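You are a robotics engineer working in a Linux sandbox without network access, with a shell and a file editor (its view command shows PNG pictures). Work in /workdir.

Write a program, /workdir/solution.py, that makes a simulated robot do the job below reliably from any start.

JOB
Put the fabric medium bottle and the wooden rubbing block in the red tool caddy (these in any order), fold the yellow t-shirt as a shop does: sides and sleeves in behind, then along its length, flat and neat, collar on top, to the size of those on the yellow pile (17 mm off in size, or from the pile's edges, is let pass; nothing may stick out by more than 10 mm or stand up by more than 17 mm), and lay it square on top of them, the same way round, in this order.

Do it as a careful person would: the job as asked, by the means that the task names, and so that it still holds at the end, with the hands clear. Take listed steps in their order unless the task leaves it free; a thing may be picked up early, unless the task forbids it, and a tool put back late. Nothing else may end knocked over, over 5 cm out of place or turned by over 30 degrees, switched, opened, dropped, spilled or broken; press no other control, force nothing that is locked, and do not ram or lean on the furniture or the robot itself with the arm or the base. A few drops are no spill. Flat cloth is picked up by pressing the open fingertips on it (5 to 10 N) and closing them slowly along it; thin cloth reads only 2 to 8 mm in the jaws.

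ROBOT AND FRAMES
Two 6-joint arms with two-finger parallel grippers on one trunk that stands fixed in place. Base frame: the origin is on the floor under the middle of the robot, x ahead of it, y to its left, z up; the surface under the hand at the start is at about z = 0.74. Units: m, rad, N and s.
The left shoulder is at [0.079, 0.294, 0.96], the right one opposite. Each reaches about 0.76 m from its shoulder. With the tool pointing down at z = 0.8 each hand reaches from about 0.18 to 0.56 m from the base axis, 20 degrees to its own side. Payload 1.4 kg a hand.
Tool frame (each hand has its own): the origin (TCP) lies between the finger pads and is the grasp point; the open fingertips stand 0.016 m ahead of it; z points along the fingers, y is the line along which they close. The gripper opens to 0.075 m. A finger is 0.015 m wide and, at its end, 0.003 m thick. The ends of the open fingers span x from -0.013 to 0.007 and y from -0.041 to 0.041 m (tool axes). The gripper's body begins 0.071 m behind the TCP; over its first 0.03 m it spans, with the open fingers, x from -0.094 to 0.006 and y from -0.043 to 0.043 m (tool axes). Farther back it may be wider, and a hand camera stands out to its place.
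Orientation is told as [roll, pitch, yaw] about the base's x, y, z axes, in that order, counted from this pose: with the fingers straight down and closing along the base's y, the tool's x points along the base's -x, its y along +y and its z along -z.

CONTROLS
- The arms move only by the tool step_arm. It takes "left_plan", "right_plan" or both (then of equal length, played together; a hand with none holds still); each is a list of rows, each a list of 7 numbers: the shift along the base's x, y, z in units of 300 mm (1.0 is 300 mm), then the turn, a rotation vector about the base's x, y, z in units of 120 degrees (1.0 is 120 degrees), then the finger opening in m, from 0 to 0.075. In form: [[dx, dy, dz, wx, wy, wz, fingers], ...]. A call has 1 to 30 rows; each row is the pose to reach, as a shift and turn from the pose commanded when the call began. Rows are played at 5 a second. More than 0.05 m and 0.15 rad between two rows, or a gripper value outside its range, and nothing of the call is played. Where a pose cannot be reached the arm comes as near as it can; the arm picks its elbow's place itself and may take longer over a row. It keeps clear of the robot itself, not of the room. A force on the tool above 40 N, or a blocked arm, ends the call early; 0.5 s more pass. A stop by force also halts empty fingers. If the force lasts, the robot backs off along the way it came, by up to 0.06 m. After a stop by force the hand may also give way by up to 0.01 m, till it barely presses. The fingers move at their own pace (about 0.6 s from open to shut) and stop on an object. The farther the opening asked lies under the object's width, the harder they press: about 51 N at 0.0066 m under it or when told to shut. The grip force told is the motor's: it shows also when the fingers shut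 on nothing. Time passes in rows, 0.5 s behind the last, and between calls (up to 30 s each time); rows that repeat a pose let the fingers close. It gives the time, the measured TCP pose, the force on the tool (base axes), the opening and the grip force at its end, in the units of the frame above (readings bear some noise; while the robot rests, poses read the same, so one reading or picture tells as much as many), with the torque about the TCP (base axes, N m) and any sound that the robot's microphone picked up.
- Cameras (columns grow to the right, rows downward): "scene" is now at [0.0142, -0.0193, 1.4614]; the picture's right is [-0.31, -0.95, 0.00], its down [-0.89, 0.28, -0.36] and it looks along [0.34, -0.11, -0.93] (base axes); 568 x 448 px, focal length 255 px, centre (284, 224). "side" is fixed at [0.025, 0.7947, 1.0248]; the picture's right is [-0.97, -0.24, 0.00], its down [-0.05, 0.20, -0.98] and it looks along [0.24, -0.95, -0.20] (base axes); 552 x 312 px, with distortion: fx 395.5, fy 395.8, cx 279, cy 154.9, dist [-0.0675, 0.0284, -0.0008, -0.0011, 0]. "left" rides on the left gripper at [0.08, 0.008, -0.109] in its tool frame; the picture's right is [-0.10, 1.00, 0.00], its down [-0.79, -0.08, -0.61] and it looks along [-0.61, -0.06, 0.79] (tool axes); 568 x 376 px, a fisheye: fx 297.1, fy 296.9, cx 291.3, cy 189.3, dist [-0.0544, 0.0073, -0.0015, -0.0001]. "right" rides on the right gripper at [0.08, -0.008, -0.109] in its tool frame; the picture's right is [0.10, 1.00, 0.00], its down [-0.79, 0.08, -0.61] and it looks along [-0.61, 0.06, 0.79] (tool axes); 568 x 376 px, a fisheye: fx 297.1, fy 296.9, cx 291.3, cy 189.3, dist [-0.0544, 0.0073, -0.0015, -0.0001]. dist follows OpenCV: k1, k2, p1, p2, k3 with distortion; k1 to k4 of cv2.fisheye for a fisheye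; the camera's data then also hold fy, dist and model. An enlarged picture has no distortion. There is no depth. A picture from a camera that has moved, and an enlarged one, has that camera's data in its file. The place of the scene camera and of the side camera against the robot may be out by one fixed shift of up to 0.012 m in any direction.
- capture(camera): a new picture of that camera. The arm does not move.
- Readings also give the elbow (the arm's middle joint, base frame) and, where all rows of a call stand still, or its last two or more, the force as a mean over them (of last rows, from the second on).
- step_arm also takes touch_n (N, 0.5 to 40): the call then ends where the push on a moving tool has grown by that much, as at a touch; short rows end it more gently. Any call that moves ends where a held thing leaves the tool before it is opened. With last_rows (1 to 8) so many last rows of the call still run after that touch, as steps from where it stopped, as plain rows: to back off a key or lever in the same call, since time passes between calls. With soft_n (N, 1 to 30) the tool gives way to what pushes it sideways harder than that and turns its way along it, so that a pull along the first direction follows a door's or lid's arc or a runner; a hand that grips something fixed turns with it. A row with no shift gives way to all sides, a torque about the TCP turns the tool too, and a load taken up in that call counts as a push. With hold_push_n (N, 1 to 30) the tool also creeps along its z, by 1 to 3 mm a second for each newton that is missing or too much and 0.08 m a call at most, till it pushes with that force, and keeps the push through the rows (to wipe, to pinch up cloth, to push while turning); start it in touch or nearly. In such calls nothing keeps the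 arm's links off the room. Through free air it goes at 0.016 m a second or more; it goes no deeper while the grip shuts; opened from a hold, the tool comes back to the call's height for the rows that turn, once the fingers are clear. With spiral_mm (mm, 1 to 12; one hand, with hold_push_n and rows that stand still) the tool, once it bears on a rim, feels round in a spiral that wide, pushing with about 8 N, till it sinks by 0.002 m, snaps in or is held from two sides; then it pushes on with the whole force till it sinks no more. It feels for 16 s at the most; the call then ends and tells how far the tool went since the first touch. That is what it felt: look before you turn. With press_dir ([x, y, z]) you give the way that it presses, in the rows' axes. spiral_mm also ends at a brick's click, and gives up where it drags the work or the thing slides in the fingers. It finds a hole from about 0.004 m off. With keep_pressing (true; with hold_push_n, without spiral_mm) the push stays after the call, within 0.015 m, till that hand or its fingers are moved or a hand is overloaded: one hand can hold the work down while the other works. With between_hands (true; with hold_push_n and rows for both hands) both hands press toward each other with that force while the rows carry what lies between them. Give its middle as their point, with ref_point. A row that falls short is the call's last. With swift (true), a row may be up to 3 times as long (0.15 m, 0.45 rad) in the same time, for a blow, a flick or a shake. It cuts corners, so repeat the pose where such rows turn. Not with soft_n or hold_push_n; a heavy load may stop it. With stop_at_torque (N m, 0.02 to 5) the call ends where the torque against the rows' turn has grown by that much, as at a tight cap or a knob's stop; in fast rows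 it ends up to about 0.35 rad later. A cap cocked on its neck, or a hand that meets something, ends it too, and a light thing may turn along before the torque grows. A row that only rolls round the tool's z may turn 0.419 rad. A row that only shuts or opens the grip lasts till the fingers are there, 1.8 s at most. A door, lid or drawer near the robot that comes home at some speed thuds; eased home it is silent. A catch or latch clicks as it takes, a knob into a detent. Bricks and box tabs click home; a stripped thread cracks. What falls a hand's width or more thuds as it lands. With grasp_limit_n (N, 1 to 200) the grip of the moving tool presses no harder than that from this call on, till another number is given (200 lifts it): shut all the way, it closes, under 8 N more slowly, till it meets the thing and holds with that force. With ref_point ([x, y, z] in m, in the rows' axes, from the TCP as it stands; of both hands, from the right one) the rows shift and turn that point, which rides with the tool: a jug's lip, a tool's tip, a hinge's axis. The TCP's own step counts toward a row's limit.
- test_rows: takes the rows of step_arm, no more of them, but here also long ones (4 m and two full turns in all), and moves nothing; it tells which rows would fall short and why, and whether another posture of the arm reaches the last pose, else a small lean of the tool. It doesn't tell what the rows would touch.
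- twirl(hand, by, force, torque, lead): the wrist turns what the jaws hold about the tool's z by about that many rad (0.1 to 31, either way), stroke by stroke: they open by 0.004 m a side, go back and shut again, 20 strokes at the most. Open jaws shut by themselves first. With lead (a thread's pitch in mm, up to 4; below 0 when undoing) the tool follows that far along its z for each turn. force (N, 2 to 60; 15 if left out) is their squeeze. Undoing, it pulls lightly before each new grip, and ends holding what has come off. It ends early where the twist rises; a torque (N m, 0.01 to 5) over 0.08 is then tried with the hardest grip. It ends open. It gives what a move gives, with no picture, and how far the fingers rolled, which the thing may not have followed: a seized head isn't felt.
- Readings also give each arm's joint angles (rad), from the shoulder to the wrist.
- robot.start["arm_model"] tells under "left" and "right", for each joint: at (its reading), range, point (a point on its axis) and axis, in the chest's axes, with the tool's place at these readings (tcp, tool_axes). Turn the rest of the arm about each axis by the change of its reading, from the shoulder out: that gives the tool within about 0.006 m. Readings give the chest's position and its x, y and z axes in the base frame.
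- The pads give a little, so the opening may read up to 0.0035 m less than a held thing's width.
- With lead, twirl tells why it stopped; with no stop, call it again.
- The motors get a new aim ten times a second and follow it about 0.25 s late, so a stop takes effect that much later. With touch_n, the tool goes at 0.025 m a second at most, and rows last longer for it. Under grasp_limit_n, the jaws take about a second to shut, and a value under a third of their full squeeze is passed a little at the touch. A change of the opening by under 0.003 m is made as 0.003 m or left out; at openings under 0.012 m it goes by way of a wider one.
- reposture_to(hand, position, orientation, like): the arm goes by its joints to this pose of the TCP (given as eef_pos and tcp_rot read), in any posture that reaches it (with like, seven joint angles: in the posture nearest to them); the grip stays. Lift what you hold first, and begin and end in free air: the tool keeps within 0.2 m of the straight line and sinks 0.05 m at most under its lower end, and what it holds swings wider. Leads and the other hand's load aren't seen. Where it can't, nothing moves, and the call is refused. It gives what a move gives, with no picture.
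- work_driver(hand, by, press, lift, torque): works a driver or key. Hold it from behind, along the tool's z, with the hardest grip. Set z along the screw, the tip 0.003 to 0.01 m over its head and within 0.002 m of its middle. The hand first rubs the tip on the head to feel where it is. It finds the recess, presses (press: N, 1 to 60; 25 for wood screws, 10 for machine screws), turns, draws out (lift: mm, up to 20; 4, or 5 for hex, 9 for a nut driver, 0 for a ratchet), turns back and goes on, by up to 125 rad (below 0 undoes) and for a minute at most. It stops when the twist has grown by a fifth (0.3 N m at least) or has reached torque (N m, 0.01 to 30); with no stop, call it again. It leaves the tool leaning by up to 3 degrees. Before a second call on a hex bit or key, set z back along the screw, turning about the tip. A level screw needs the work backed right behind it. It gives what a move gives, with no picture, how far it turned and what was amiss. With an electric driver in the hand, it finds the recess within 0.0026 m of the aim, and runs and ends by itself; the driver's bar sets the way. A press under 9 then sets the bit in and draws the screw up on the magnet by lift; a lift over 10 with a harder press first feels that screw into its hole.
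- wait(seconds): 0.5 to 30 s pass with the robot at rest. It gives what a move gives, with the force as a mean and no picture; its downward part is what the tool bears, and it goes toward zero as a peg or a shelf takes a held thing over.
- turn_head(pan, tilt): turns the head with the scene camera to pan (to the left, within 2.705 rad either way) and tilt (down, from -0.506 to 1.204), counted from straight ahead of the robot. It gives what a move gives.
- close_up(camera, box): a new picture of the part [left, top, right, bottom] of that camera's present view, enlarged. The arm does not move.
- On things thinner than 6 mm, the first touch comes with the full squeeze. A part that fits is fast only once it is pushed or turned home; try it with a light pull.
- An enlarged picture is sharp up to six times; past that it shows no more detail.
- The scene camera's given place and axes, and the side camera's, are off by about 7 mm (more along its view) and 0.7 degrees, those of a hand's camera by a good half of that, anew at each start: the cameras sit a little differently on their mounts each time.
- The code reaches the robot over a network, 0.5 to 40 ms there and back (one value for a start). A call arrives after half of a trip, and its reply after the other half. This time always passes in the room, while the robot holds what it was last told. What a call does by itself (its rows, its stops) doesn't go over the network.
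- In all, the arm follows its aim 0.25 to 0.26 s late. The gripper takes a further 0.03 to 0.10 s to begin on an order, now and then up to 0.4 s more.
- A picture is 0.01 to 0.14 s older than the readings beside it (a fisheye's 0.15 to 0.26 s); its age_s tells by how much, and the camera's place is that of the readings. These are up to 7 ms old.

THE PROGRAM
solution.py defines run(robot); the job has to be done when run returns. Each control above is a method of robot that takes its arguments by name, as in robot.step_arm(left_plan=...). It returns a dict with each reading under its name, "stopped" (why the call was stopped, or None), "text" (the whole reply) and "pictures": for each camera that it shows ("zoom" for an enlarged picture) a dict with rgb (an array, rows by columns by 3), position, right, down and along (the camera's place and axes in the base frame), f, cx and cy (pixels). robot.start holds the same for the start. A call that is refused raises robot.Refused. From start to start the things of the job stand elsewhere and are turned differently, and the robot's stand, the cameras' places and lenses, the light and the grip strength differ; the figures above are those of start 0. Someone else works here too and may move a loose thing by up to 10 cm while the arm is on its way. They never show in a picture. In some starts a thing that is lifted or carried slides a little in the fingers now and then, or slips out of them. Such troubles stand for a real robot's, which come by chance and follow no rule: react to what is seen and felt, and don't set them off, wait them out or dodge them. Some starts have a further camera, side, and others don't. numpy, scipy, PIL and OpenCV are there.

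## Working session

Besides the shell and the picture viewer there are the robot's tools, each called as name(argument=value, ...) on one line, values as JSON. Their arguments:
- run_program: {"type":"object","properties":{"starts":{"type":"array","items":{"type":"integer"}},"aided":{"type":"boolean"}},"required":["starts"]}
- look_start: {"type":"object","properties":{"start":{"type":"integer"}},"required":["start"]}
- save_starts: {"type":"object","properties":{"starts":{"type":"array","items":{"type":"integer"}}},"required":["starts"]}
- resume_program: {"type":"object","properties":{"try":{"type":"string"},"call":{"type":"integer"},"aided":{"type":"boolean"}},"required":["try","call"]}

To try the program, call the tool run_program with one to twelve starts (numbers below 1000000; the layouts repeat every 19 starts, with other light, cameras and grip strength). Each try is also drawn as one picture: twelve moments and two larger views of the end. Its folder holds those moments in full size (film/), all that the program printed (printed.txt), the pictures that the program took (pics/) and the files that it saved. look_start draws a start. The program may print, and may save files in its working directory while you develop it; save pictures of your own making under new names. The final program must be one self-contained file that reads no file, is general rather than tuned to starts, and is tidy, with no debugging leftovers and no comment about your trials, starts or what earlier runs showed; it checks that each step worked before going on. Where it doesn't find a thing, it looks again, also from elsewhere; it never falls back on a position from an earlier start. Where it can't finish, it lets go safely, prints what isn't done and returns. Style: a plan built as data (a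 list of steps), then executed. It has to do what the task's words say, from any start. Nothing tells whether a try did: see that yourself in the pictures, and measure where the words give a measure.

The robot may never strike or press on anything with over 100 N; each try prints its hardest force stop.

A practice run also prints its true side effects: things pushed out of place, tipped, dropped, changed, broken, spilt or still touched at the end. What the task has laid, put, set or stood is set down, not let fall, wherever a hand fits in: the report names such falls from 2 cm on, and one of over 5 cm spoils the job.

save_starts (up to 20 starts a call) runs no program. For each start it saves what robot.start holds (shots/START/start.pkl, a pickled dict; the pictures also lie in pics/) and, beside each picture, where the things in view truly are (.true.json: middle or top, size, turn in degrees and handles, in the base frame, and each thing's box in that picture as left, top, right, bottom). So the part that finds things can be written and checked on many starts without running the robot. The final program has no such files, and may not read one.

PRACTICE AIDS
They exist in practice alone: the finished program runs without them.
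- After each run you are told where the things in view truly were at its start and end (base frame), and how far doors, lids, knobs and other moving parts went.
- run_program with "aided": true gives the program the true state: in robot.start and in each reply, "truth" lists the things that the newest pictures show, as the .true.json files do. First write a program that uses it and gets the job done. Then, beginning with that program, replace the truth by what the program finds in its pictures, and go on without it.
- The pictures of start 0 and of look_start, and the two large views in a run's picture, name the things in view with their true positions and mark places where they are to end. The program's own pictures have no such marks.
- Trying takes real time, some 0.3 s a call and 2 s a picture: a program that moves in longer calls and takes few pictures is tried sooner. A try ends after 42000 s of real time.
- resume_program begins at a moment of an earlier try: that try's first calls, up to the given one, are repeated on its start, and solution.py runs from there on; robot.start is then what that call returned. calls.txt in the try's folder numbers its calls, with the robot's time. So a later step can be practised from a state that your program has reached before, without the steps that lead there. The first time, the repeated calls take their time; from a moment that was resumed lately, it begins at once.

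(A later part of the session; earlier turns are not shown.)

View /workdir/dev/m_a.png

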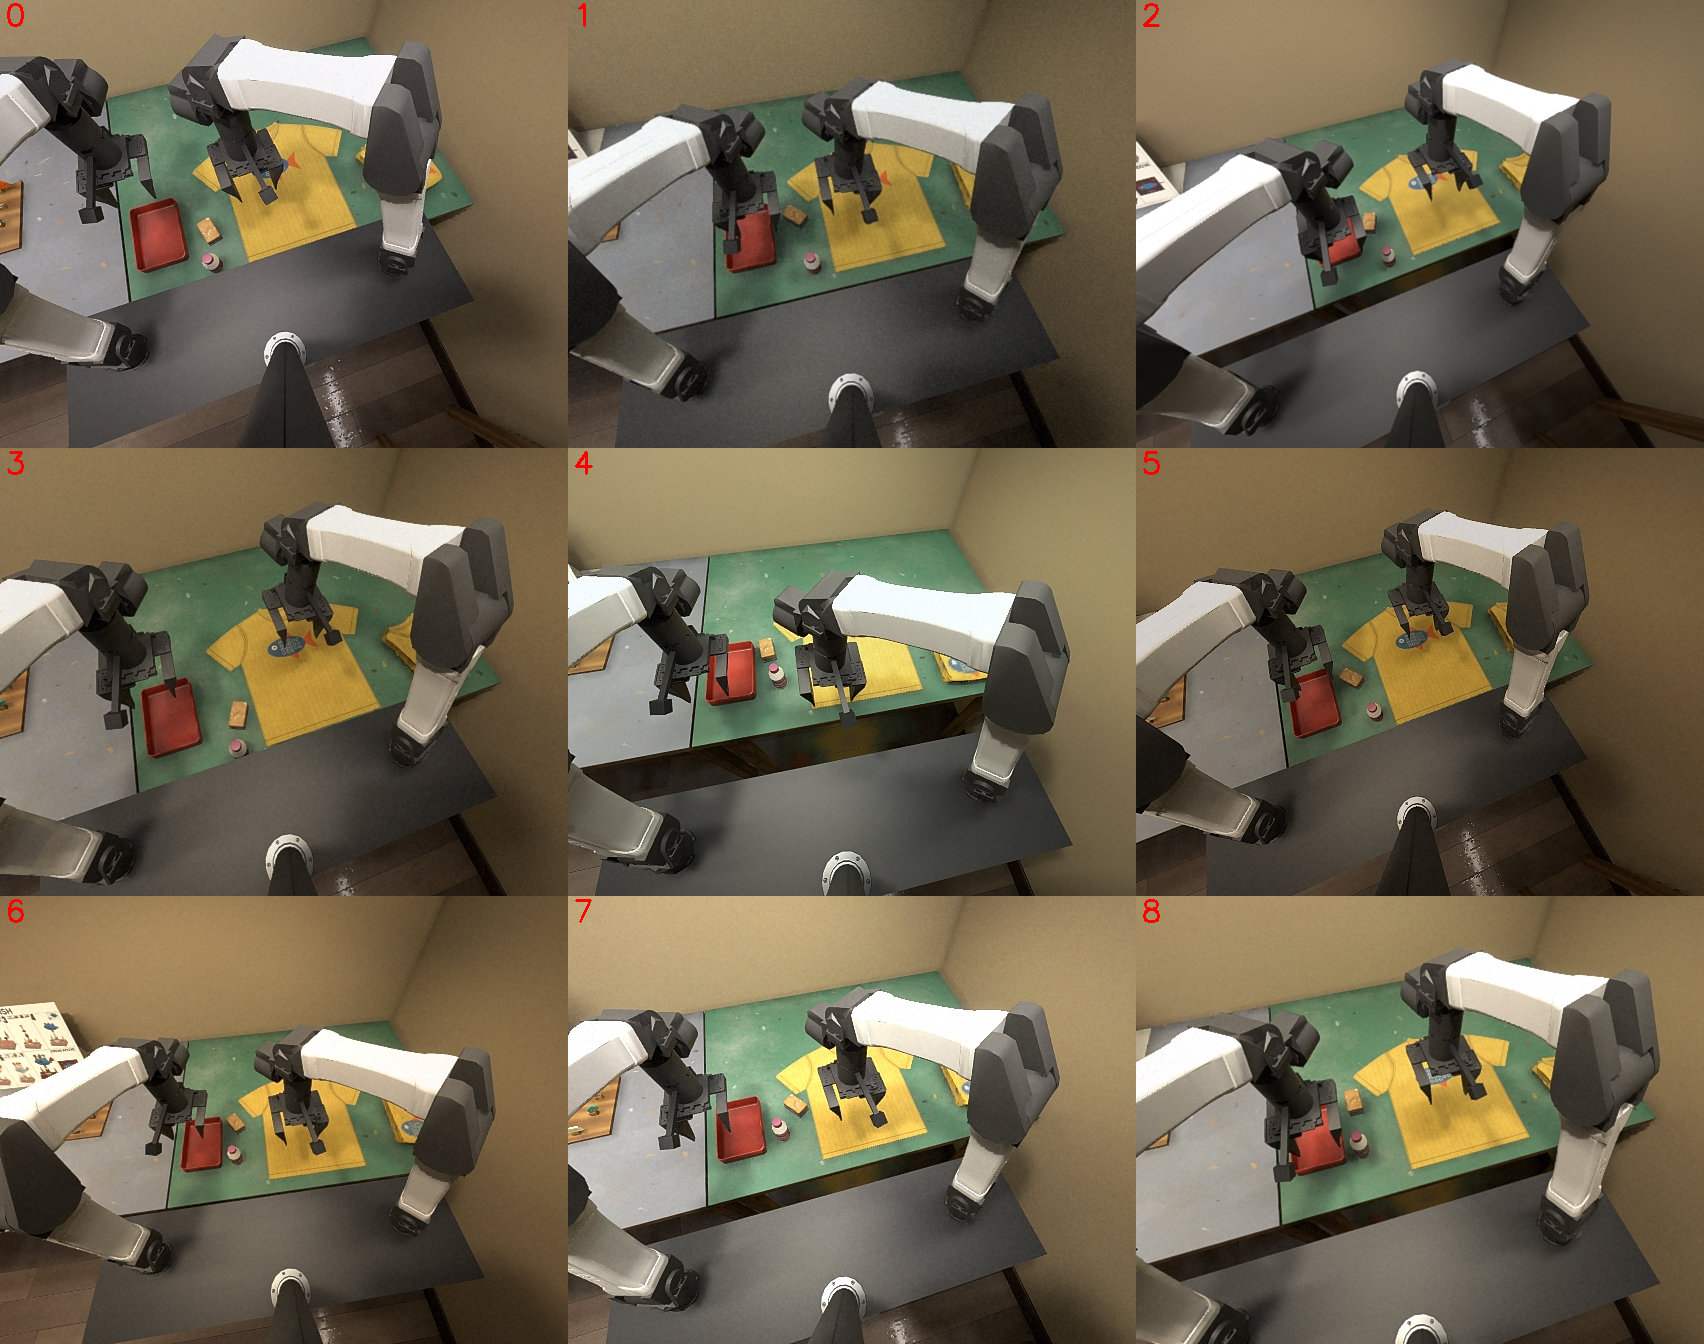

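View /workdir/dev/m_b.png

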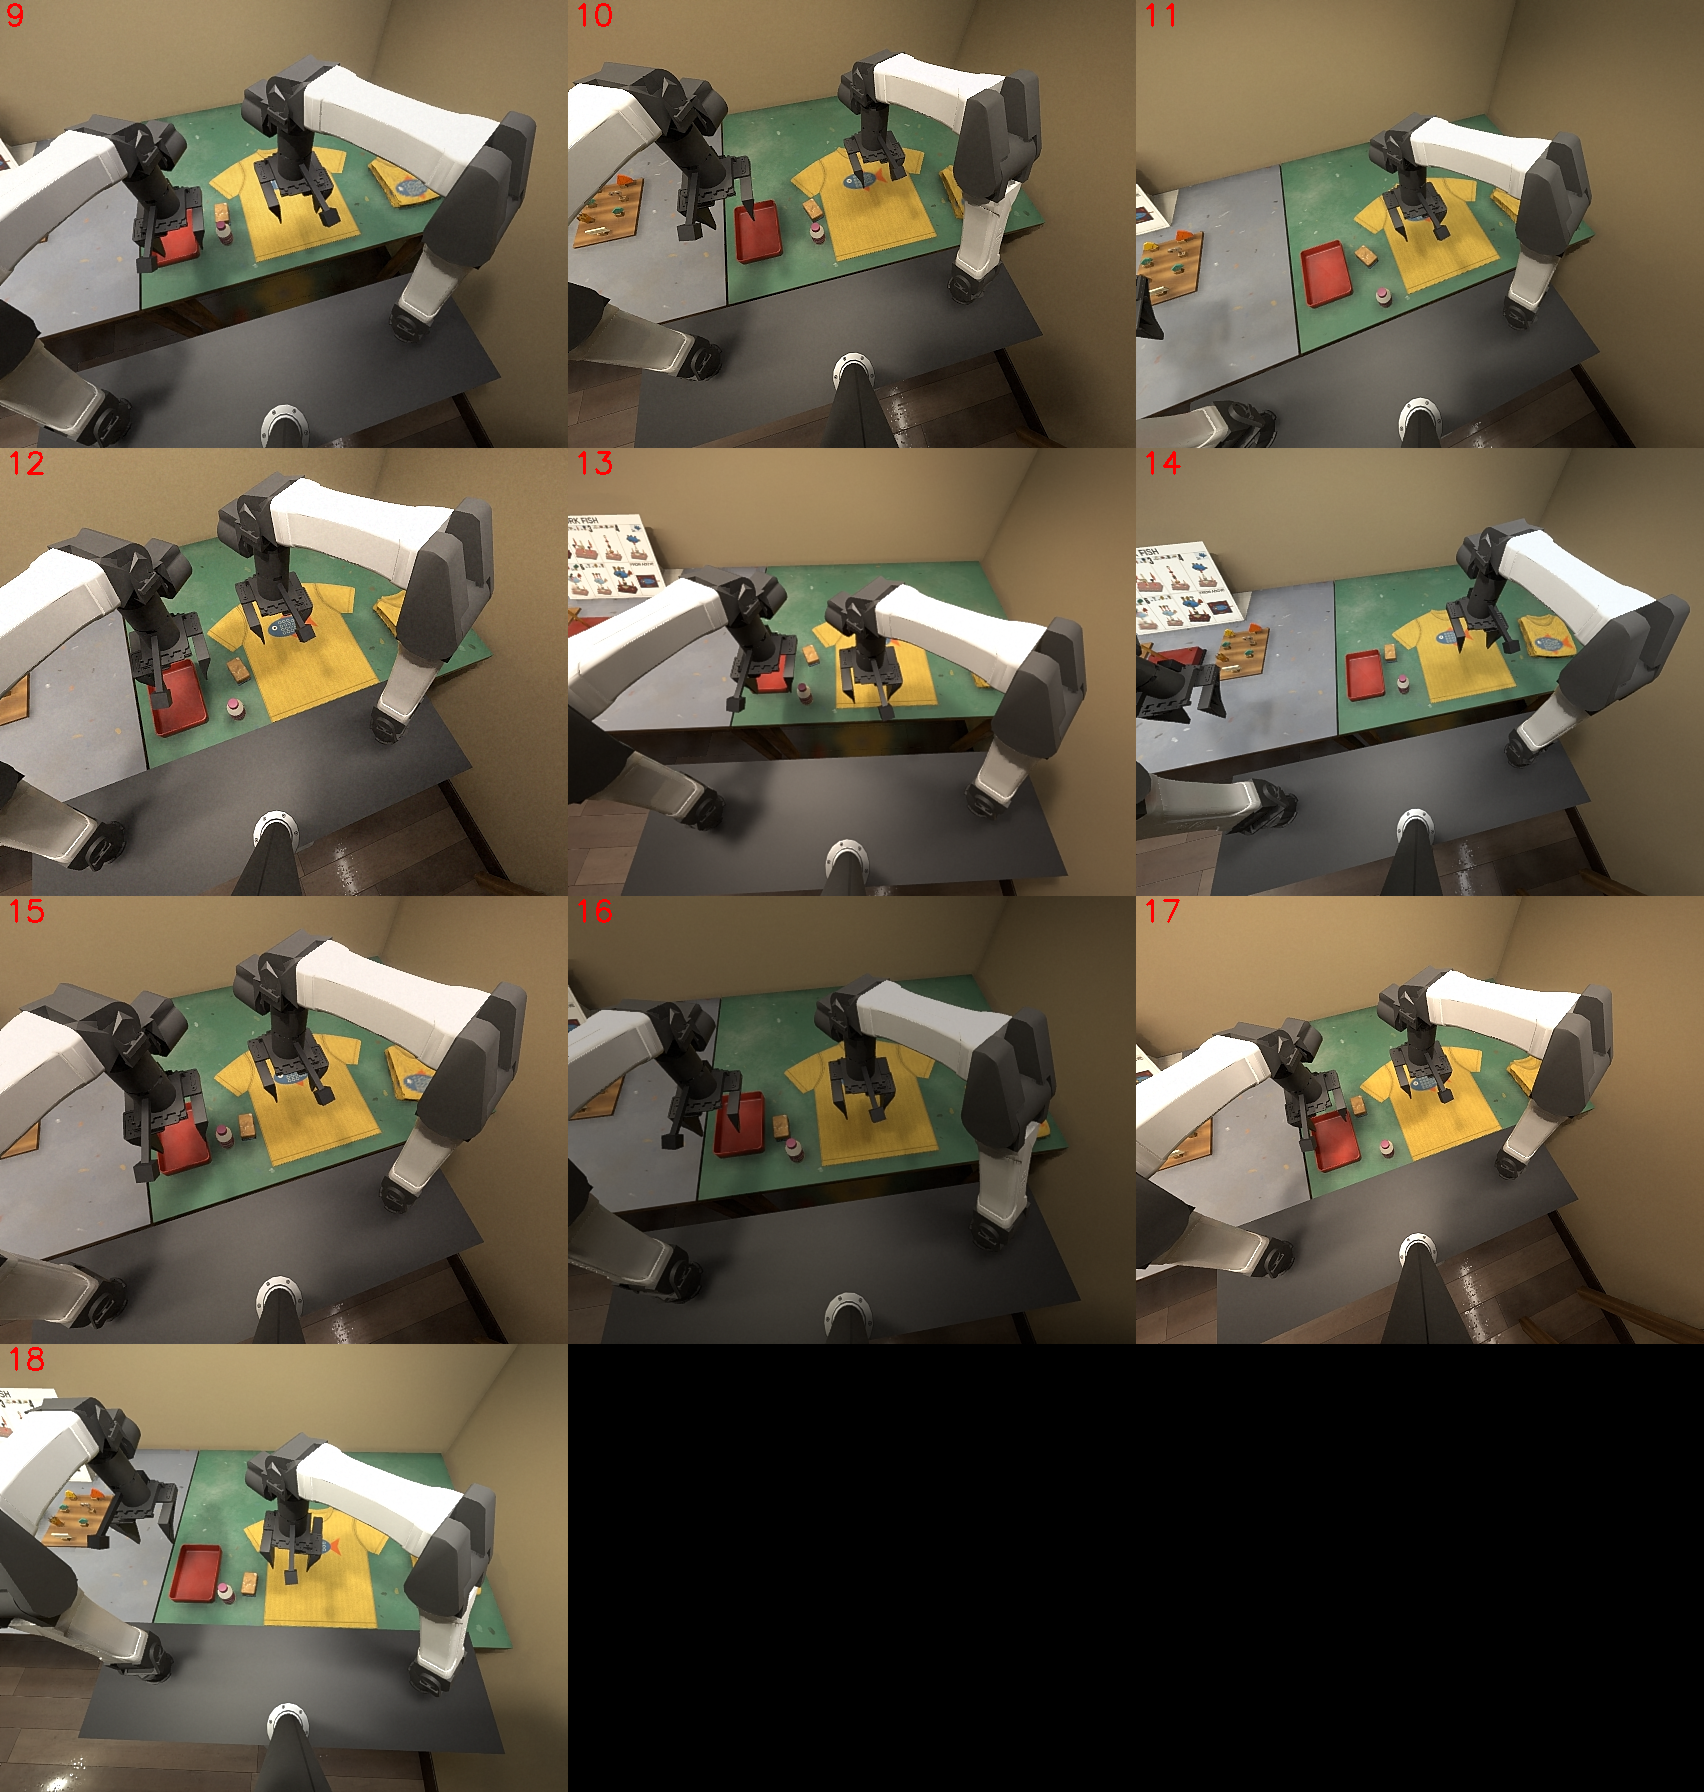

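```bash
cd /workdir; python3 -c "
import json,glob,pickle
for i in range(19):
    seen={}
    for f in glob.glob(f'shots/{i}/pics/*.true.json'):
        for t in json.load(open(f))['things']:
            t.pop('box',None); seen[t['name']]=t
    d=pickle.load(open(f'shots/{i}/start.pkl','rb'))
    print('---',i, d['left_eef_pos'], d['right_eef_pos'], d['head pan, tilt'], d['chest position'], d['pictures']['scene']['position'], d['pictures']['scene']['f'], list(d['pictures']))
    for n,t in seen.items():
        if n=='tool caddy': continue
        print('  ',n,{k:v for k,v in t.items() if k in ('centre','size','yaw','own_corners','neck','top')})
"
```

```text
--- 0 [0.3415, 0.2016, 0.976] [0.2718, -0.0348, 0.9746] [-0.311, 1.201] [-0.0, 0.0001, 0.9601] [ 0.0142 -0.0193  1.4614] 255.3 ['scene', 'right', 'left', 'side']
   fabric medium bottle {'centre': [0.211, 0.114, 0.79], 'size': [0.04, 0.04, 0.1], 'yaw': -95.0}
   wooden rubbing block {'centre': [0.313, 0.108, 0.757], 'size': [0.042, 0.07, 0.034], 'yaw': -74.0}
   yellow t-shirt {'centre': [0.424, -0.14, 0.742], 'own_corners': [[0.193, 0.027, 0.742], [0.193, -0.306, 0.742], [0.539, -0.392, 0.743], [0.539, 0.112, 0.743]], 'neck': [0.627, -0.14, 0.742]}
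   red tool caddy {'centre': [0.348, 0.245, 0.76], 'size': [0.13, 0.19, 0.04], 'yaw': -90.0}
--- 1 [0.3106, 0.1227, 0.9527] [0.3211, -0.0929, 0.9525] [-0.23, 1.112] [-0.0001, 0.0001, 0.96] [ 0.0234 -0.0163  1.4674] 266.4 ['scene', 'right', 'left', 'side']
   fabric medium bottle {'centre': [0.267, 0.031, 0.79], 'size': [0.04, 0.04, 0.1], 'yaw': -107.0}
   wooden rubbing block {'centre': [0.437, 0.059, 0.757], 'size': [0.042, 0.07, 0.034], 'yaw': -46.0}
   yellow t-shirt {'centre': [0.474, -0.19, 0.742], 'own_corners': [[0.243, -0.023, 0.742], [0.243, -0.356, 0.742], [0.589, -0.442, 0.743], [0.589, 0.062, 0.743]], 'neck': [0.677, -0.19, 0.742]}
   red tool caddy {'centre': [0.398, 0.195, 0.76], 'size': [0.13, 0.19, 0.04], 'yaw': -90.0}
--- 2 [0.2674, 0.0545, 0.9801] [0.3261, -0.2243, 0.9941] [-0.393, 1.058] [0.0002, -0.0, 0.9602] [ 0.0242 -0.029   1.4713] 232.8 ['scene', 'right', 'left', 'side']
   fabric medium bottle {'centre': [0.3, -0.044, 0.79], 'size': [0.04, 0.04, 0.1], 'yaw': -109.0}
   wooden rubbing block {'centre': [0.458, -0.025, 0.757], 'size': [0.042, 0.07, 0.034], 'yaw': -112.0}
   yellow t-shirt {'centre': [0.524, -0.29, 0.742], 'own_corners': [[0.293, -0.123, 0.742], [0.293, -0.456, 0.742], [0.639, -0.542, 0.743], [0.639, -0.038, 0.743]], 'neck': [0.727, -0.29, 0.742]}
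   red tool caddy {'centre': [0.448, 0.095, 0.76], 'size': [0.13, 0.19, 0.04], 'yaw': -90.0}
--- 3 [0.2985, 0.1543, 0.9785] [0.3555, -0.1724, 0.9527] [-0.323, 1.1] [-0.0001, -0.0001, 0.9601] [ 0.0226 -0.023   1.4683] 272.2 ['scene', 'right', 'left', 'side']
   fabric medium bottle {'centre': [0.197, 0.044, 0.79], 'size': [0.04, 0.04, 0.1], 'yaw': -120.0}
   wooden rubbing block {'centre': [0.294, 0.024, 0.757], 'size': [0.042, 0.07, 0.034], 'yaw': -115.0}
   yellow t-shirt {'centre': [0.424, -0.19, 0.742], 'own_corners': [[0.193, -0.023, 0.742], [0.193, -0.356, 0.742], [0.539, -0.442, 0.743], [0.539, 0.062, 0.743]], 'neck': [0.627, -0.19, 0.742]}
   red tool caddy {'centre': [0.348, 0.195, 0.76], 'size': [0.13, 0.19, 0.04], 'yaw': -90.0}
   folded yellow t-shirt {'centre': [0.331, -0.559, 0.75], 'size': [0.189, 0.229, 0.021], 'yaw': -78.0}
--- 4 [0.3273, 0.2219, 0.9523] [0.2712, -0.0423, 0.9525] [-0.192, 1.035] [-0.0001, -0.0, 0.96] [ 0.0303 -0.0148  1.473 ] 269.8 ['scene', 'right', 'left', 'side']
   fabric medium bottle {'centre': [0.442, 0.109, 0.79], 'size': [0.04, 0.04, 0.1], 'yaw': -67.0}
   wooden rubbing block {'centre': [0.563, 0.14, 0.757], 'size': [0.042, 0.07, 0.034], 'yaw': -83.0}
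   yellow t-shirt {'centre': [0.574, -0.14, 0.742], 'own_corners': [[0.343, 0.027, 0.742], [0.343, -0.306, 0.742], [0.689, -0.392, 0.743], [0.689, 0.113, 0.743]], 'neck': [0.777, -0.14, 0.742]}
   red tool caddy {'centre': [0.498, 0.245, 0.76], 'size': [0.13, 0.19, 0.04], 'yaw': -90.0}
--- 5 [0.3132, 0.1183, 0.9528] [0.3559, -0.1717, 0.9527] [-0.372, 1.133] [0.0002, 0.0, 0.9602] [ 0.0187 -0.0253  1.4659] 234.4 ['scene', 'right', 'left', 'side']
   fabric medium bottle {'centre': [0.242, 0.024, 0.79], 'size': [0.04, 0.04, 0.1], 'yaw': -107.0}
   wooden rubbing block {'centre': [0.387, 0.066, 0.757], 'size': [0.042, 0.07, 0.034], 'yaw': -49.0}
   yellow t-shirt {'centre': [0.424, -0.19, 0.742], 'own_corners': [[0.193, -0.023, 0.742], [0.193, -0.356, 0.742], [0.539, -0.442, 0.743], [0.539, 0.062, 0.743]], 'neck': [0.627, -0.19, 0.742]}
   red tool caddy {'centre': [0.348, 0.195, 0.76], 'size': [0.13, 0.19, 0.04], 'yaw': -90.0}
   folded yellow t-shirt {'centre': [0.389, -0.572, 0.75], 'size': [0.189, 0.229, 0.021], 'yaw': -97.0}
--- 6 [0.3286, 0.2232, 0.9522] [0.2655, -0.0654, 0.9744] [-0.129, 1.028] [-0.0001, 0.0001, 0.96] [ 0.0316 -0.01    1.4735] 218.3 ['scene', 'right', 'left', 'side']
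   fabric medium bottle {'centre': [0.325, 0.129, 0.79], 'size': [0.04, 0.04, 0.1], 'yaw': -53.0}
   wooden rubbing block {'centre': [0.465, 0.129, 0.757], 'size': [0.042, 0.07, 0.034], 'yaw': -59.0}
   yellow t-shirt {'centre': [0.474, -0.14, 0.742], 'own_corners': [[0.243, 0.027, 0.742], [0.243, -0.306, 0.742], [0.589, -0.392, 0.743], [0.589, 0.113, 0.743]], 'neck': [0.677, -0.14, 0.742]}
   red tool caddy {'centre': [0.398, 0.245, 0.76], 'size': [0.13, 0.19, 0.04], 'yaw': -90.0}
--- 7 [0.3445, 0.1973, 0.9524] [0.3084, -0.128, 0.9527] [-0.267, 1.073] [0.0001, 0.0001, 0.9601] [ 0.0259 -0.0197  1.4702] 261.2 ['scene', 'right', 'left', 'side']
   fabric medium bottle {'centre': [0.397, 0.075, 0.79], 'size': [0.04, 0.04, 0.1], 'yaw': -88.0}
   wooden rubbing block {'centre': [0.487, 0.021, 0.757], 'size': [0.042, 0.07, 0.034], 'yaw': -52.0}
   yellow t-shirt {'centre': [0.524, -0.19, 0.742], 'own_corners': [[0.293, -0.023, 0.742], [0.293, -0.356, 0.742], [0.639, -0.442, 0.743], [0.639, 0.062, 0.743]], 'neck': [0.727, -0.19, 0.742]}
   red tool caddy {'centre': [0.448, 0.195, 0.76], 'size': [0.13, 0.19, 0.04], 'yaw': -90.0}
--- 8 [0.3133, 0.1104, 0.9529] [0.355, -0.174, 0.9525] [-0.288, 1.056] [0.0001, -0.0002, 0.9599] [ 0.0269 -0.0216  1.4715] 294.0 ['scene', 'right', 'left', 'side']
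   fabric medium bottle {'centre': [0.376, 0.038, 0.79], 'size': [0.04, 0.04, 0.1], 'yaw': -61.0}
   wooden rubbing block {'centre': [0.529, 0.032, 0.757], 'size': [0.042, 0.07, 0.034], 'yaw': -89.0}
   yellow t-shirt {'centre': [0.524, -0.24, 0.742], 'own_corners': [[0.293, -0.073, 0.742], [0.293, -0.406, 0.742], [0.639, -0.492, 0.743], [0.639, 0.012, 0.743]], 'neck': [0.727, -0.24, 0.742]}
   red tool caddy {'centre': [0.448, 0.145, 0.76], 'size': [0.13, 0.19, 0.04], 'yaw': -90.0}
--- 9 [0.3148, 0.1134, 0.9779] [0.3068, -0.1367, 1.0173] [-0.278, 1.035] [-0.0, -0.0001, 0.96] [ 0.0287 -0.0213  1.4731] 262.6 ['scene', 'right', 'left', 'side']
   fabric medium bottle {'centre': [0.438, 0.046, 0.79], 'size': [0.04, 0.04, 0.1], 'yaw': -65.0}
   wooden rubbing block {'centre': [0.526, 0.044, 0.757], 'size': [0.042, 0.07, 0.034], 'yaw': -95.0}
   yellow t-shirt {'centre': [0.574, -0.19, 0.742], 'own_corners': [[0.343, -0.023, 0.742], [0.343, -0.356, 0.742], [0.689, -0.442, 0.743], [0.689, 0.063, 0.743]], 'neck': [0.777, -0.19, 0.742]}
   red tool caddy {'centre': [0.498, 0.195, 0.76], 'size': [0.13, 0.19, 0.04], 'yaw': -90.0}
--- 10 [0.294, 0.1629, 1.0223] [0.359, -0.1657, 0.953] [-0.255, 1.119] [-0.0001, 0.0001, 0.96] [ 0.0223 -0.0178  1.4668] 237.7 ['scene', 'right', 'left', 'side']
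   fabric medium bottle {'centre': [0.328, 0.014, 0.79], 'size': [0.04, 0.04, 0.1], 'yaw': -85.0}
   wooden rubbing block {'centre': [0.43, 0.013, 0.757], 'size': [0.042, 0.07, 0.034], 'yaw': -71.0}
   yellow t-shirt {'centre': [0.474, -0.19, 0.742], 'own_corners': [[0.243, -0.023, 0.742], [0.243, -0.356, 0.742], [0.589, -0.442, 0.743], [0.589, 0.062, 0.743]], 'neck': [0.677, -0.19, 0.742]}
   red tool caddy {'centre': [0.398, 0.195, 0.76], 'size': [0.13, 0.19, 0.04], 'yaw': -90.0}
   folded yellow t-shirt {'centre': [0.378, -0.544, 0.75], 'size': [0.189, 0.229, 0.021], 'yaw': -98.0}
--- 11 [0.2699, 0.4439, 0.9909] [0.3043, -0.1372, 0.9805] [-0.384, 0.984] [0.0, 0.0001, 0.9599] [ 0.0298 -0.0306  1.4771] 236.8 ['scene', 'right', 'left', 'side']
   fabric medium bottle {'centre': [0.247, -0.004, 0.79], 'size': [0.04, 0.04, 0.1], 'yaw': -87.0}
   wooden rubbing block {'centre': [0.406, 0.013, 0.757], 'size': [0.042, 0.07, 0.034], 'yaw': -63.0}
   yellow t-shirt {'centre': [0.474, -0.24, 0.742], 'own_corners': [[0.243, -0.073, 0.742], [0.243, -0.406, 0.742], [0.589, -0.492, 0.743], [0.589, 0.012, 0.743]], 'neck': [0.677, -0.24, 0.742]}
   title plaque {'centre': [0.518, 0.625, 0.767], 'size': [0.056, 0.005, 0.034], 'yaw': -90.0}
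   red tool caddy {'centre': [0.398, 0.145, 0.76], 'size': [0.13, 0.19, 0.04], 'yaw': -90.0}
   flank fin {'centre': [0.578, 0.574, 0.771], 'size': [0.035, 0.005, 0.042], 'yaw': -90.0}
   little crown {'centre': [0.578, 0.675, 0.771], 'size': [0.028, 0.027, 0.042], 'yaw': -90.0}
   winder {'centre': [0.638, 0.58, 0.774], 'size': [0.035, 0.005, 0.049], 'yaw': -90.0}
--- 12 [0.2677, 0.0614, 0.9872] [0.303, -0.1417, 0.9856] [-0.375, 1.136] [0.0, -0.0001, 0.96] [ 0.0183 -0.0253  1.4656] 266.8 ['scene', 'right', 'left', 'side']
   fabric medium bottle {'centre': [0.248, 0.003, 0.79], 'size': [0.04, 0.04, 0.1], 'yaw': -98.0}
   wooden rubbing block {'centre': [0.365, -0.035, 0.757], 'size': [0.042, 0.07, 0.034], 'yaw': -79.0}
   yellow t-shirt {'centre': [0.424, -0.24, 0.742], 'own_corners': [[0.193, -0.073, 0.742], [0.193, -0.406, 0.742], [0.539, -0.492, 0.743], [0.539, 0.012, 0.743]], 'neck': [0.627, -0.24, 0.742]}
   red tool caddy {'centre': [0.348, 0.145, 0.76], 'size': [0.13, 0.19, 0.04], 'yaw': -90.0}
--- 13 [0.2926, 0.1606, 0.9903] [0.2662, -0.0609, 0.9737] [-0.045, 1.028] [0.0001, -0.0001, 0.9599] [ 0.0322 -0.0035  1.4736] 242.7 ['scene', 'right', 'left', 'side']
   fabric medium bottle {'centre': [0.375, 0.123, 0.79], 'size': [0.04, 0.04, 0.1], 'yaw': -67.0}
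   wooden rubbing block {'centre': [0.545, 0.115, 0.757], 'size': [0.042, 0.07, 0.034], 'yaw': -69.0}
   yellow t-shirt {'centre': [0.574, -0.14, 0.742], 'own_corners': [[0.343, 0.027, 0.742], [0.343, -0.306, 0.742], [0.689, -0.392, 0.743], [0.689, 0.112, 0.743]], 'neck': [0.777, -0.14, 0.742]}
   red tool caddy {'centre': [0.498, 0.245, 0.76], 'size': [0.13, 0.19, 0.04], 'yaw': -90.0}
--- 14 [0.2807, 0.4269, 0.9847] [0.3201, -0.2325, 1.0217] [-0.215, 1.056] [-0.0001, 0.0004, 0.96] [ 0.0282 -0.0161  1.4714] 213.3 ['scene', 'right', 'left', 'side']
   fabric medium bottle {'centre': [0.364, -0.038, 0.79], 'size': [0.04, 0.04, 0.1], 'yaw': -62.0}
   wooden rubbing block {'centre': [0.527, -0.011, 0.757], 'size': [0.042, 0.07, 0.034], 'yaw': -94.0}
   yellow t-shirt {'centre': [0.524, -0.29, 0.742], 'own_corners': [[0.293, -0.123, 0.742], [0.293, -0.456, 0.742], [0.639, -0.542, 0.743], [0.639, -0.038, 0.743]], 'neck': [0.727, -0.29, 0.742]}
   title plaque {'centre': [0.568, 0.575, 0.767], 'size': [0.056, 0.005, 0.034], 'yaw': -90.0}
   flank fin {'centre': [0.628, 0.524, 0.771], 'size': [0.035, 0.005, 0.042], 'yaw': -90.0}
   red tool caddy {'centre': [0.448, 0.095, 0.76], 'size': [0.13, 0.19, 0.04], 'yaw': -90.0}
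   little crown {'centre': [0.628, 0.625, 0.771], 'size': [0.028, 0.027, 0.042], 'yaw': -90.0}
--- 15 [0.2581, 0.0881, 1.017] [0.3011, -0.1444, 1.0063] [-0.314, 1.107] [0.0001, 0.0001, 0.9601] [ 0.0221 -0.0222  1.4677] 271.4 ['scene', 'right', 'left', 'side']
   fabric medium bottle {'centre': [0.348, 0.028, 0.79], 'size': [0.04, 0.04, 0.1], 'yaw': -97.0}
   wooden rubbing block {'centre': [0.374, -0.037, 0.757], 'size': [0.042, 0.07, 0.034], 'yaw': -98.0}
   yellow t-shirt {'centre': [0.474, -0.24, 0.742], 'own_corners': [[0.243, -0.073, 0.742], [0.243, -0.406, 0.742], [0.589, -0.492, 0.743], [0.589, 0.013, 0.743]], 'neck': [0.677, -0.24, 0.742]}
   red tool caddy {'centre': [0.398, 0.145, 0.76], 'size': [0.13, 0.19, 0.04], 'yaw': -90.0}
--- 16 [0.3293, 0.2211, 0.9522] [0.3257, -0.0776, 0.9528] [-0.148, 1.077] [-0.0001, 0.0001, 0.9602] [ 0.0275 -0.0109  1.4699] 276.2 ['scene', 'right', 'left', 'side']
   fabric medium bottle {'centre': [0.33, 0.092, 0.79], 'size': [0.04, 0.04, 0.1], 'yaw': -56.0}
   wooden rubbing block {'centre': [0.419, 0.131, 0.757], 'size': [0.042, 0.07, 0.034], 'yaw': -87.0}
   yellow t-shirt {'centre': [0.524, -0.14, 0.742], 'own_corners': [[0.293, 0.027, 0.742], [0.293, -0.306, 0.742], [0.639, -0.392, 0.743], [0.639, 0.113, 0.743]], 'neck': [0.727, -0.14, 0.742]}
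   red tool caddy {'centre': [0.448, 0.245, 0.76], 'size': [0.13, 0.19, 0.04], 'yaw': -90.0}
--- 17 [0.3102, 0.1179, 0.953] [0.2989, -0.1495, 0.9767] [-0.36, 1.134] [-0.0001, -0.0001, 0.9599] [ 0.0188 -0.0243  1.4657] 222.4 ['scene', 'right', 'left', 'side']
   fabric medium bottle {'centre': [0.247, -0.006, 0.79], 'size': [0.04, 0.04, 0.1], 'yaw': -114.0}
   wooden rubbing block {'centre': [0.443, 0.043, 0.757], 'size': [0.042, 0.07, 0.034], 'yaw': -90.0}
   yellow t-shirt {'centre': [0.424, -0.24, 0.742], 'own_corners': [[0.193, -0.073, 0.742], [0.193, -0.406, 0.742], [0.539, -0.492, 0.743], [0.539, 0.012, 0.743]], 'neck': [0.627, -0.24, 0.742]}
   red tool caddy {'centre': [0.348, 0.145, 0.76], 'size': [0.13, 0.19, 0.04], 'yaw': -90.0}
--- 18 [0.3179, 0.3127, 1.0038] [0.273, 0.0067, 0.9735] [0.035, 1.094] [-0.0003, 0.0002, 0.9601] [0.0266 0.0025 1.4686] 248.1 ['scene', 'right', 'left', 'side']
   fabric medium bottle {'centre': [0.271, 0.187, 0.79], 'size': [0.04, 0.04, 0.1], 'yaw': -87.0}
   wooden rubbing block {'centre': [0.315, 0.126, 0.757], 'size': [0.042, 0.07, 0.034], 'yaw': -94.0}
   yellow t-shirt {'centre': [0.424, -0.09, 0.742], 'own_corners': [[0.193, 0.077, 0.742], [0.193, -0.256, 0.742], [0.539, -0.342, 0.743], [0.539, 0.162, 0.743]], 'neck': [0.627, -0.09, 0.742]}
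   red tool caddy {'centre': [0.348, 0.295, 0.76], 'size': [0.13, 0.19, 0.04], 'yaw': -90.0}
```

```bash
cd /workdir; cat > solution.py <<'E'
import numpy as np, time, pickle, os
from scipy.spatial.transform import Rotation as Rot
def run(robot):
    print(os.getcwd(), os.listdir('.'))
    print([a for a in dir(robot) if not a.startswith('_')])
    s=robot.start
    print(s.get('truth'))
    tl=np.array([0.25,0.45,1.05]); tr=np.array([0.12,-0.62,1.10])
    dl=tl-np.array(s['left_eef_pos']); dr=tr-np.array(s['right_eef_pos'])
    n=16
    L=[list(dl*(i+1)/n/0.3)+[0,0,0,0.075] for i in range(n)]
    R=[list(dr*(i+1)/n/0.3)+[0,0,-1.2*(i+1)/n/2.094,0.075] for i in range(n)]
    t=time.time()
    r=robot.test_rows(left_plan=L,right_plan=R); print(r['text'], list(r))
    r=robot.step_arm(left_plan=L,right_plan=R); print(r['text'], list(r), list(r['pictures']), time.time()-t)
    r=robot.turn_head(pan=-0.5,tilt=0.95); print(r['text'], list(r['pictures']), time.time()-t)
    r=robot.capture(camera='scene'); print(r['text'], time.time()-t); print(r.get('truth'))
    r=robot.close_up(camera='scene',box=[140,110,400,330]); print(r['text'], time.time()-t, {k:(v if k!='rgb' else v.shape) for k,v in r['pictures']['zoom'].items()})
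    r=robot.close_up(camera='scene',box=[310,160,410,260]); print(r['text'], time.time()-t, {k:(v if k!='rgb' else v.shape) for k,v in r['pictures']['zoom'].items()})
    r=robot.close_up(camera='scene',box=[190,130,310,230]); print(r['text'], time.time()-t, {k:(v if k!='rgb' else v.shape) for k,v in r['pictures']['zoom'].items()})
    r=robot.capture(camera='right')
E
```

```text
(no output)
```

run_program(starts=[0], aided=true)

```text
start 0: the program ran to its end; ended at 4 s after 8 calls; force stops 0; side effects: none; picture: runs/003_start0/film.png
truly, at the start (base frame, m): fabric medium bottle middle [0.211, 0.114, 0.79], turned -95.0 degrees; tool caddy top [0.348, 0.245, 0.744], turned -90.0 degrees; wooden rubbing block middle [0.313, 0.108, 0.757], turned -74.0 degrees; yellow t-shirt middle [0.424, -0.14, 0.742], its own corners (two of the hem, then the upper outer ends) [[0.193, 0.027, 0.742], [0.193, -0.306, 0.742], [0.539, -0.392, 0.743], [0.539, 0.112, 0.743]], the middle of its top edge [0.627, -0.14, 0.742], 100% lying open; red tool caddy middle [0.348, 0.245, 0.76], turned -90.0 degrees
truly, at the end (base frame, m): fabric medium bottle middle [0.211, 0.114, 0.79], turned -95.0 degrees; tool caddy top [0.348, 0.245, 0.744], turned -90.0 degrees; wooden rubbing block middle [0.313, 0.108, 0.757], turned -74.0 degrees; yellow t-shirt middle [0.424, -0.14, 0.742], its own corners (two of the hem, then the upper outer ends) [[0.193, 0.027, 0.742], [0.193, -0.306, 0.742], [0.539, -0.392, 0.743], [0.539, 0.112, 0.743]], the middle of its top edge [0.627, -0.14, 0.742], 100% lying open; red tool caddy middle [0.348, 0.245, 0.76], turned -90.0 degrees; folded yellow t-shirt middle [0.338, -0.506, 0.771], turned -80.0 degrees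; folded yellow t-shirt middle [0.349, -0.494, 0.75], turned -83.0 degrees
, -0.07]
right_width: 0.0751
right_gripper_force: 0.0
right_joint angles: [0.045, -0.307, 0.0, 1.908, 1.525, 1.576, 0.531]
right_elbow: [0.0001, -0.3032, 1.212]
chest position: [-0.0, 0.0001, 0.9601]
chest axes: [[1.0, 0.0, 0.0], [0.0, 1.0, 0.0], [0.0, 0.0, 1.0]]
head pan, tilt: [-0.501, 0.949] [] 8.990411281585693
taken 10.428539991378784
[{'name': 'fabric medium bottle', 'centre': [0.211, 0.114, 0.79], 'size': [0.04, 0.04, 0.1], 'yaw': -95.0, 'tilt': 0, 'foot_top_z': [0.74, 0.84]}, {'name': 'tool caddy', 'top': [0.348, 0.245, 0.744], 'size': [0.124, 0.184], 'yaw': -90.0}, {'name': 'wooden rubbing block', 'centre': [0.313, 0.108, 0.757], 'size': [0.042, 0.07, 0.034], 'yaw': -74.0, 'tilt': 0, 'foot_top_z': [0.74, 0.774]}, {'name': 'yellow t-shirt', 'centre': [0.424, -0.14, 0.742], 'corners': [[0.193, 0.027, 0.742], [0.193, -0.306, 0.742], [0.539, -0.392, 0.743], [0.539, 0.112, 0.743]], 'top_z': 0.748, 'own_corners': [[0.193, 0.027, 0.742], [0.193, -0.306, 0.742], [0.539, -0.392, 0.743], [0.539, 0.112, 0.743]], 'lies_open': 1.0, 'neck': [0.627, -0.14, 0.742]}, {'name': 'red tool caddy', 'centre': [0.348, 0.245, 0.76], 'size': [0.13, 0.19, 0.04], 'yaw': -90.0, 'tilt': 0, 'foot_top_z': [0.74, 0.78]}, {'name': 'folded yellow t-shirt', 'centre': [0.338, -0.506, 0.771], 'size': [0.189, 0.229, 0.021], 'yaw': -80.0, 'tilt': 0, 'foot_top_z': [0.761, 0.782]}, {'name': 'folded yellow t-shirt', 'centre': [0.349, -0.494, 0.75], 'size': [0.189, 0.229, 0.021], 'yaw': -83.0, 'tilt': 0, 'foot_top_z': [0.738, 0.762]}]
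2.04 times; it has an f, cx and cy of its own 11.913599252700806 {'position': array([ 0.0282, -0.0406,  1.48  ]), 'right': array([-0.4799, -0.8773,  0.    ]), 'down': array([-0.7131,  0.39  , -0.5826]), 'along': array([ 0.5111, -0.2796, -0.8128]), 'f': 519.9, 'cx': 312.5, 'cy': 232.1, 'age_s': 0.031, 'rgb': (448, 568, 3)}
4.48 times; it has an f, cx and cy of its own 13.234589338302612 {'position': array([ 0.0282, -0.0406,  1.48  ]), 'right': array([-0.4799, -0.8773,  0.    ]), 'down': array([-0.713 ,  0.3901, -0.5826]), 'along': array([ 0.5111, -0.2796, -0.8128]), 'f': 1143.8, 'cx': -56.5, 'cy': 286.7, 'age_s': 0.015, 'rgb': (448, 568, 3)}
4.48 times; it has an f, cx and cy of its own 14.512709379196167 {'position': array([ 0.0282, -0.0406,  1.48  ]), 'right': array([-0.4799, -0.8773,  0.    ]), 'down': array([-0.713 ,  0.3901, -0.5826]), 'along': array([ 0.5111, -0.2796, -0.8127]), 'f': 1143.8, 'cx': 436.3, 'cy': 421.1, 'age_s': 0.031, 'rgb': (448, 568, 3)}
```

```bash
cd /workdir; ls -R runs/003_start0 | head -60; head -c 2500 runs/003_start0/printed.txt; cat runs/003_start0/calls.txt | cut -c1-300
```

```text
runs/003_start0:
calls.txt
film
film.png
pics
printed.txt
solution.py

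runs/003_start0/film:
00_0s.png
01_0s.png
02_0s.png
03_3s.png
04_3s.png
05_3s.png
06_3s.png
07_3s.png
08_3s.png
09_4s.png
10_4s.png
11_4s.png

runs/003_start0/pics:
000_left.json
000_left.png
000_right.json
000_right.png
000_scene.json
000_scene.png
000_side.json
000_side.png
004_scene.json
004_scene.png
005_zoom.json
005_zoom.png
006_zoom.json
006_zoom.png
007_zoom.json
007_zoom.png
008_right.json
008_right.png
/workdir/runs/003_start0 ['.link', 'solution.py', 'printed.txt', 'pics']
['Refused', 'start']
[{'name': 'fabric medium bottle', 'centre': [0.211, 0.114, 0.79], 'size': [0.04, 0.04, 0.1], 'yaw': -95.0, 'tilt': 0, 'foot_top_z': [0.74, 0.84]}, {'name': 'tool caddy', 'top': [0.348, 0.245, 0.744], 'size': [0.124, 0.184], 'yaw': -90.0}, {'name': 'wooden rubbing block', 'centre': [0.313, 0.108, 0.757], 'size': [0.042, 0.07, 0.034], 'yaw': -74.0, 'tilt': 0, 'foot_top_z': [0.74, 0.774]}, {'name': 'yellow t-shirt', 'centre': [0.424, -0.14, 0.742], 'corners': [[0.193, 0.027, 0.742], [0.193, -0.306, 0.742], [0.539, -0.392, 0.743], [0.539, 0.112, 0.743]], 'top_z': 0.748, 'own_corners': [[0.193, 0.027, 0.742], [0.193, -0.306, 0.742], [0.539, -0.392, 0.743], [0.539, 0.112, 0.743]], 'lies_open': 1.0, 'neck': [0.627, -0.14, 0.742]}, {'name': 'red tool caddy', 'centre': [0.348, 0.245, 0.76], 'size': [0.13, 0.19, 0.04], 'yaw': -90.0, 'tilt': 0, 'foot_top_z': [0.74, 0.78]}]
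left hand would fall short: row 14, 15, 16 (row 14: joint 4 at its end (1 is at the shoulder); short by 0.01 m and 0.0 rad; no clear posture reaches the last pose from here; it does with the tool turned by [0.262, 0.0, 0.0] rad about the base axes)
right hand would fall short: row 7, 8, 9, 10, 11, 12, 13, 14, 15, 16 (row 7: joint 4 at its end (1 is at the shoulder); short by 0.018 m and 0.035 rad; no clear posture reaches the last pose from here; it does with the tool turned by [-0.489, -0.192, 0.0] rad about the base axes) ['stopped', 'text', 'left hand would fall short', 'right hand would fall short', 'truth', 'pictures']
clock: 2.0
left_eef_pos: [0.3035, 0.3101, 1.006]
left_tcp_rot: [0.01, -0.016, 0.009]
left_wrist_force: [5.7, -0.5, 3.0]
left_moment: [0.06, -0.08, 0.06]
left_width: 0.0751
left_gripper_force: 0.0
left_joint angles: [-0.03, 0.047, 0.0, 1.67, 1.407, 1.58, -0.023]
left_elbow: [0.093, 0.3012, 1.2241]
right_eef_pos: [0.2122, -0.2716, 1.0235]
right_tcp_rot: [0.002, -0.018, -0.494]
right_wrist_force: [3.5, 0.5, 1.6]
right_moment: [-0.05, -0.05, -0.04]
right_width: 0.0751
right_gripper_force: 0.0
right_joint angles: [0.045, -0.307, 0.0, 1.908, 1.524, 1.578, 0.539]
right_elbow: [0.0001, -0.3032, 1.212]
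right hand out of reach, approached as far as the arm can: row 7 (row 7: joint 4 at its end (1 is at the shoulder); short by 0.02 m and 0.035 rad)
left joints allow a turn about the tool's z of: [2.094, -2.269]
right joints allow a turn about the tool's z of: [0.175, -1.571]
chest position: [-0.0,1 0.1 s test_rows
2 2.0 s step_arm
3 3.3 s turn_head
4 3.3 s capture
5 3.4 s close_up
6 3.4 s close_up
7 3.5 s close_up
8 3.5 s capture
```

View /workdir/runs/003_start0/film.png

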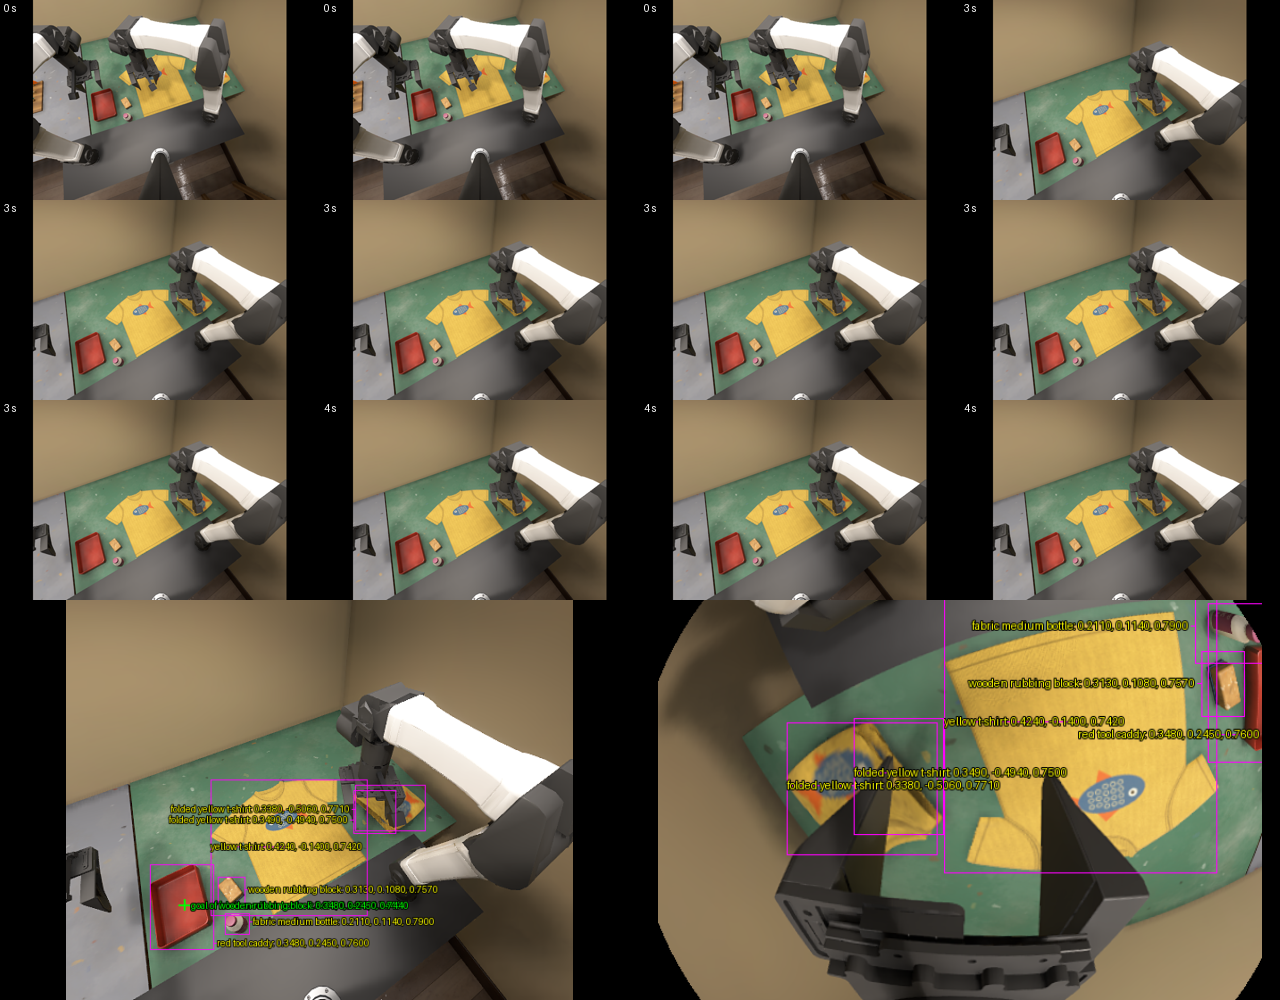

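```bash
cd /workdir; python3 -c "
import cv2,numpy as np
p='runs/003_start0/pics/'
cv2.imwrite('dev/t.png',np.hstack([cv2.imread(p+n+'_zoom.png') for n in ('005','006','007')]))"
```

```text
(no output)
```

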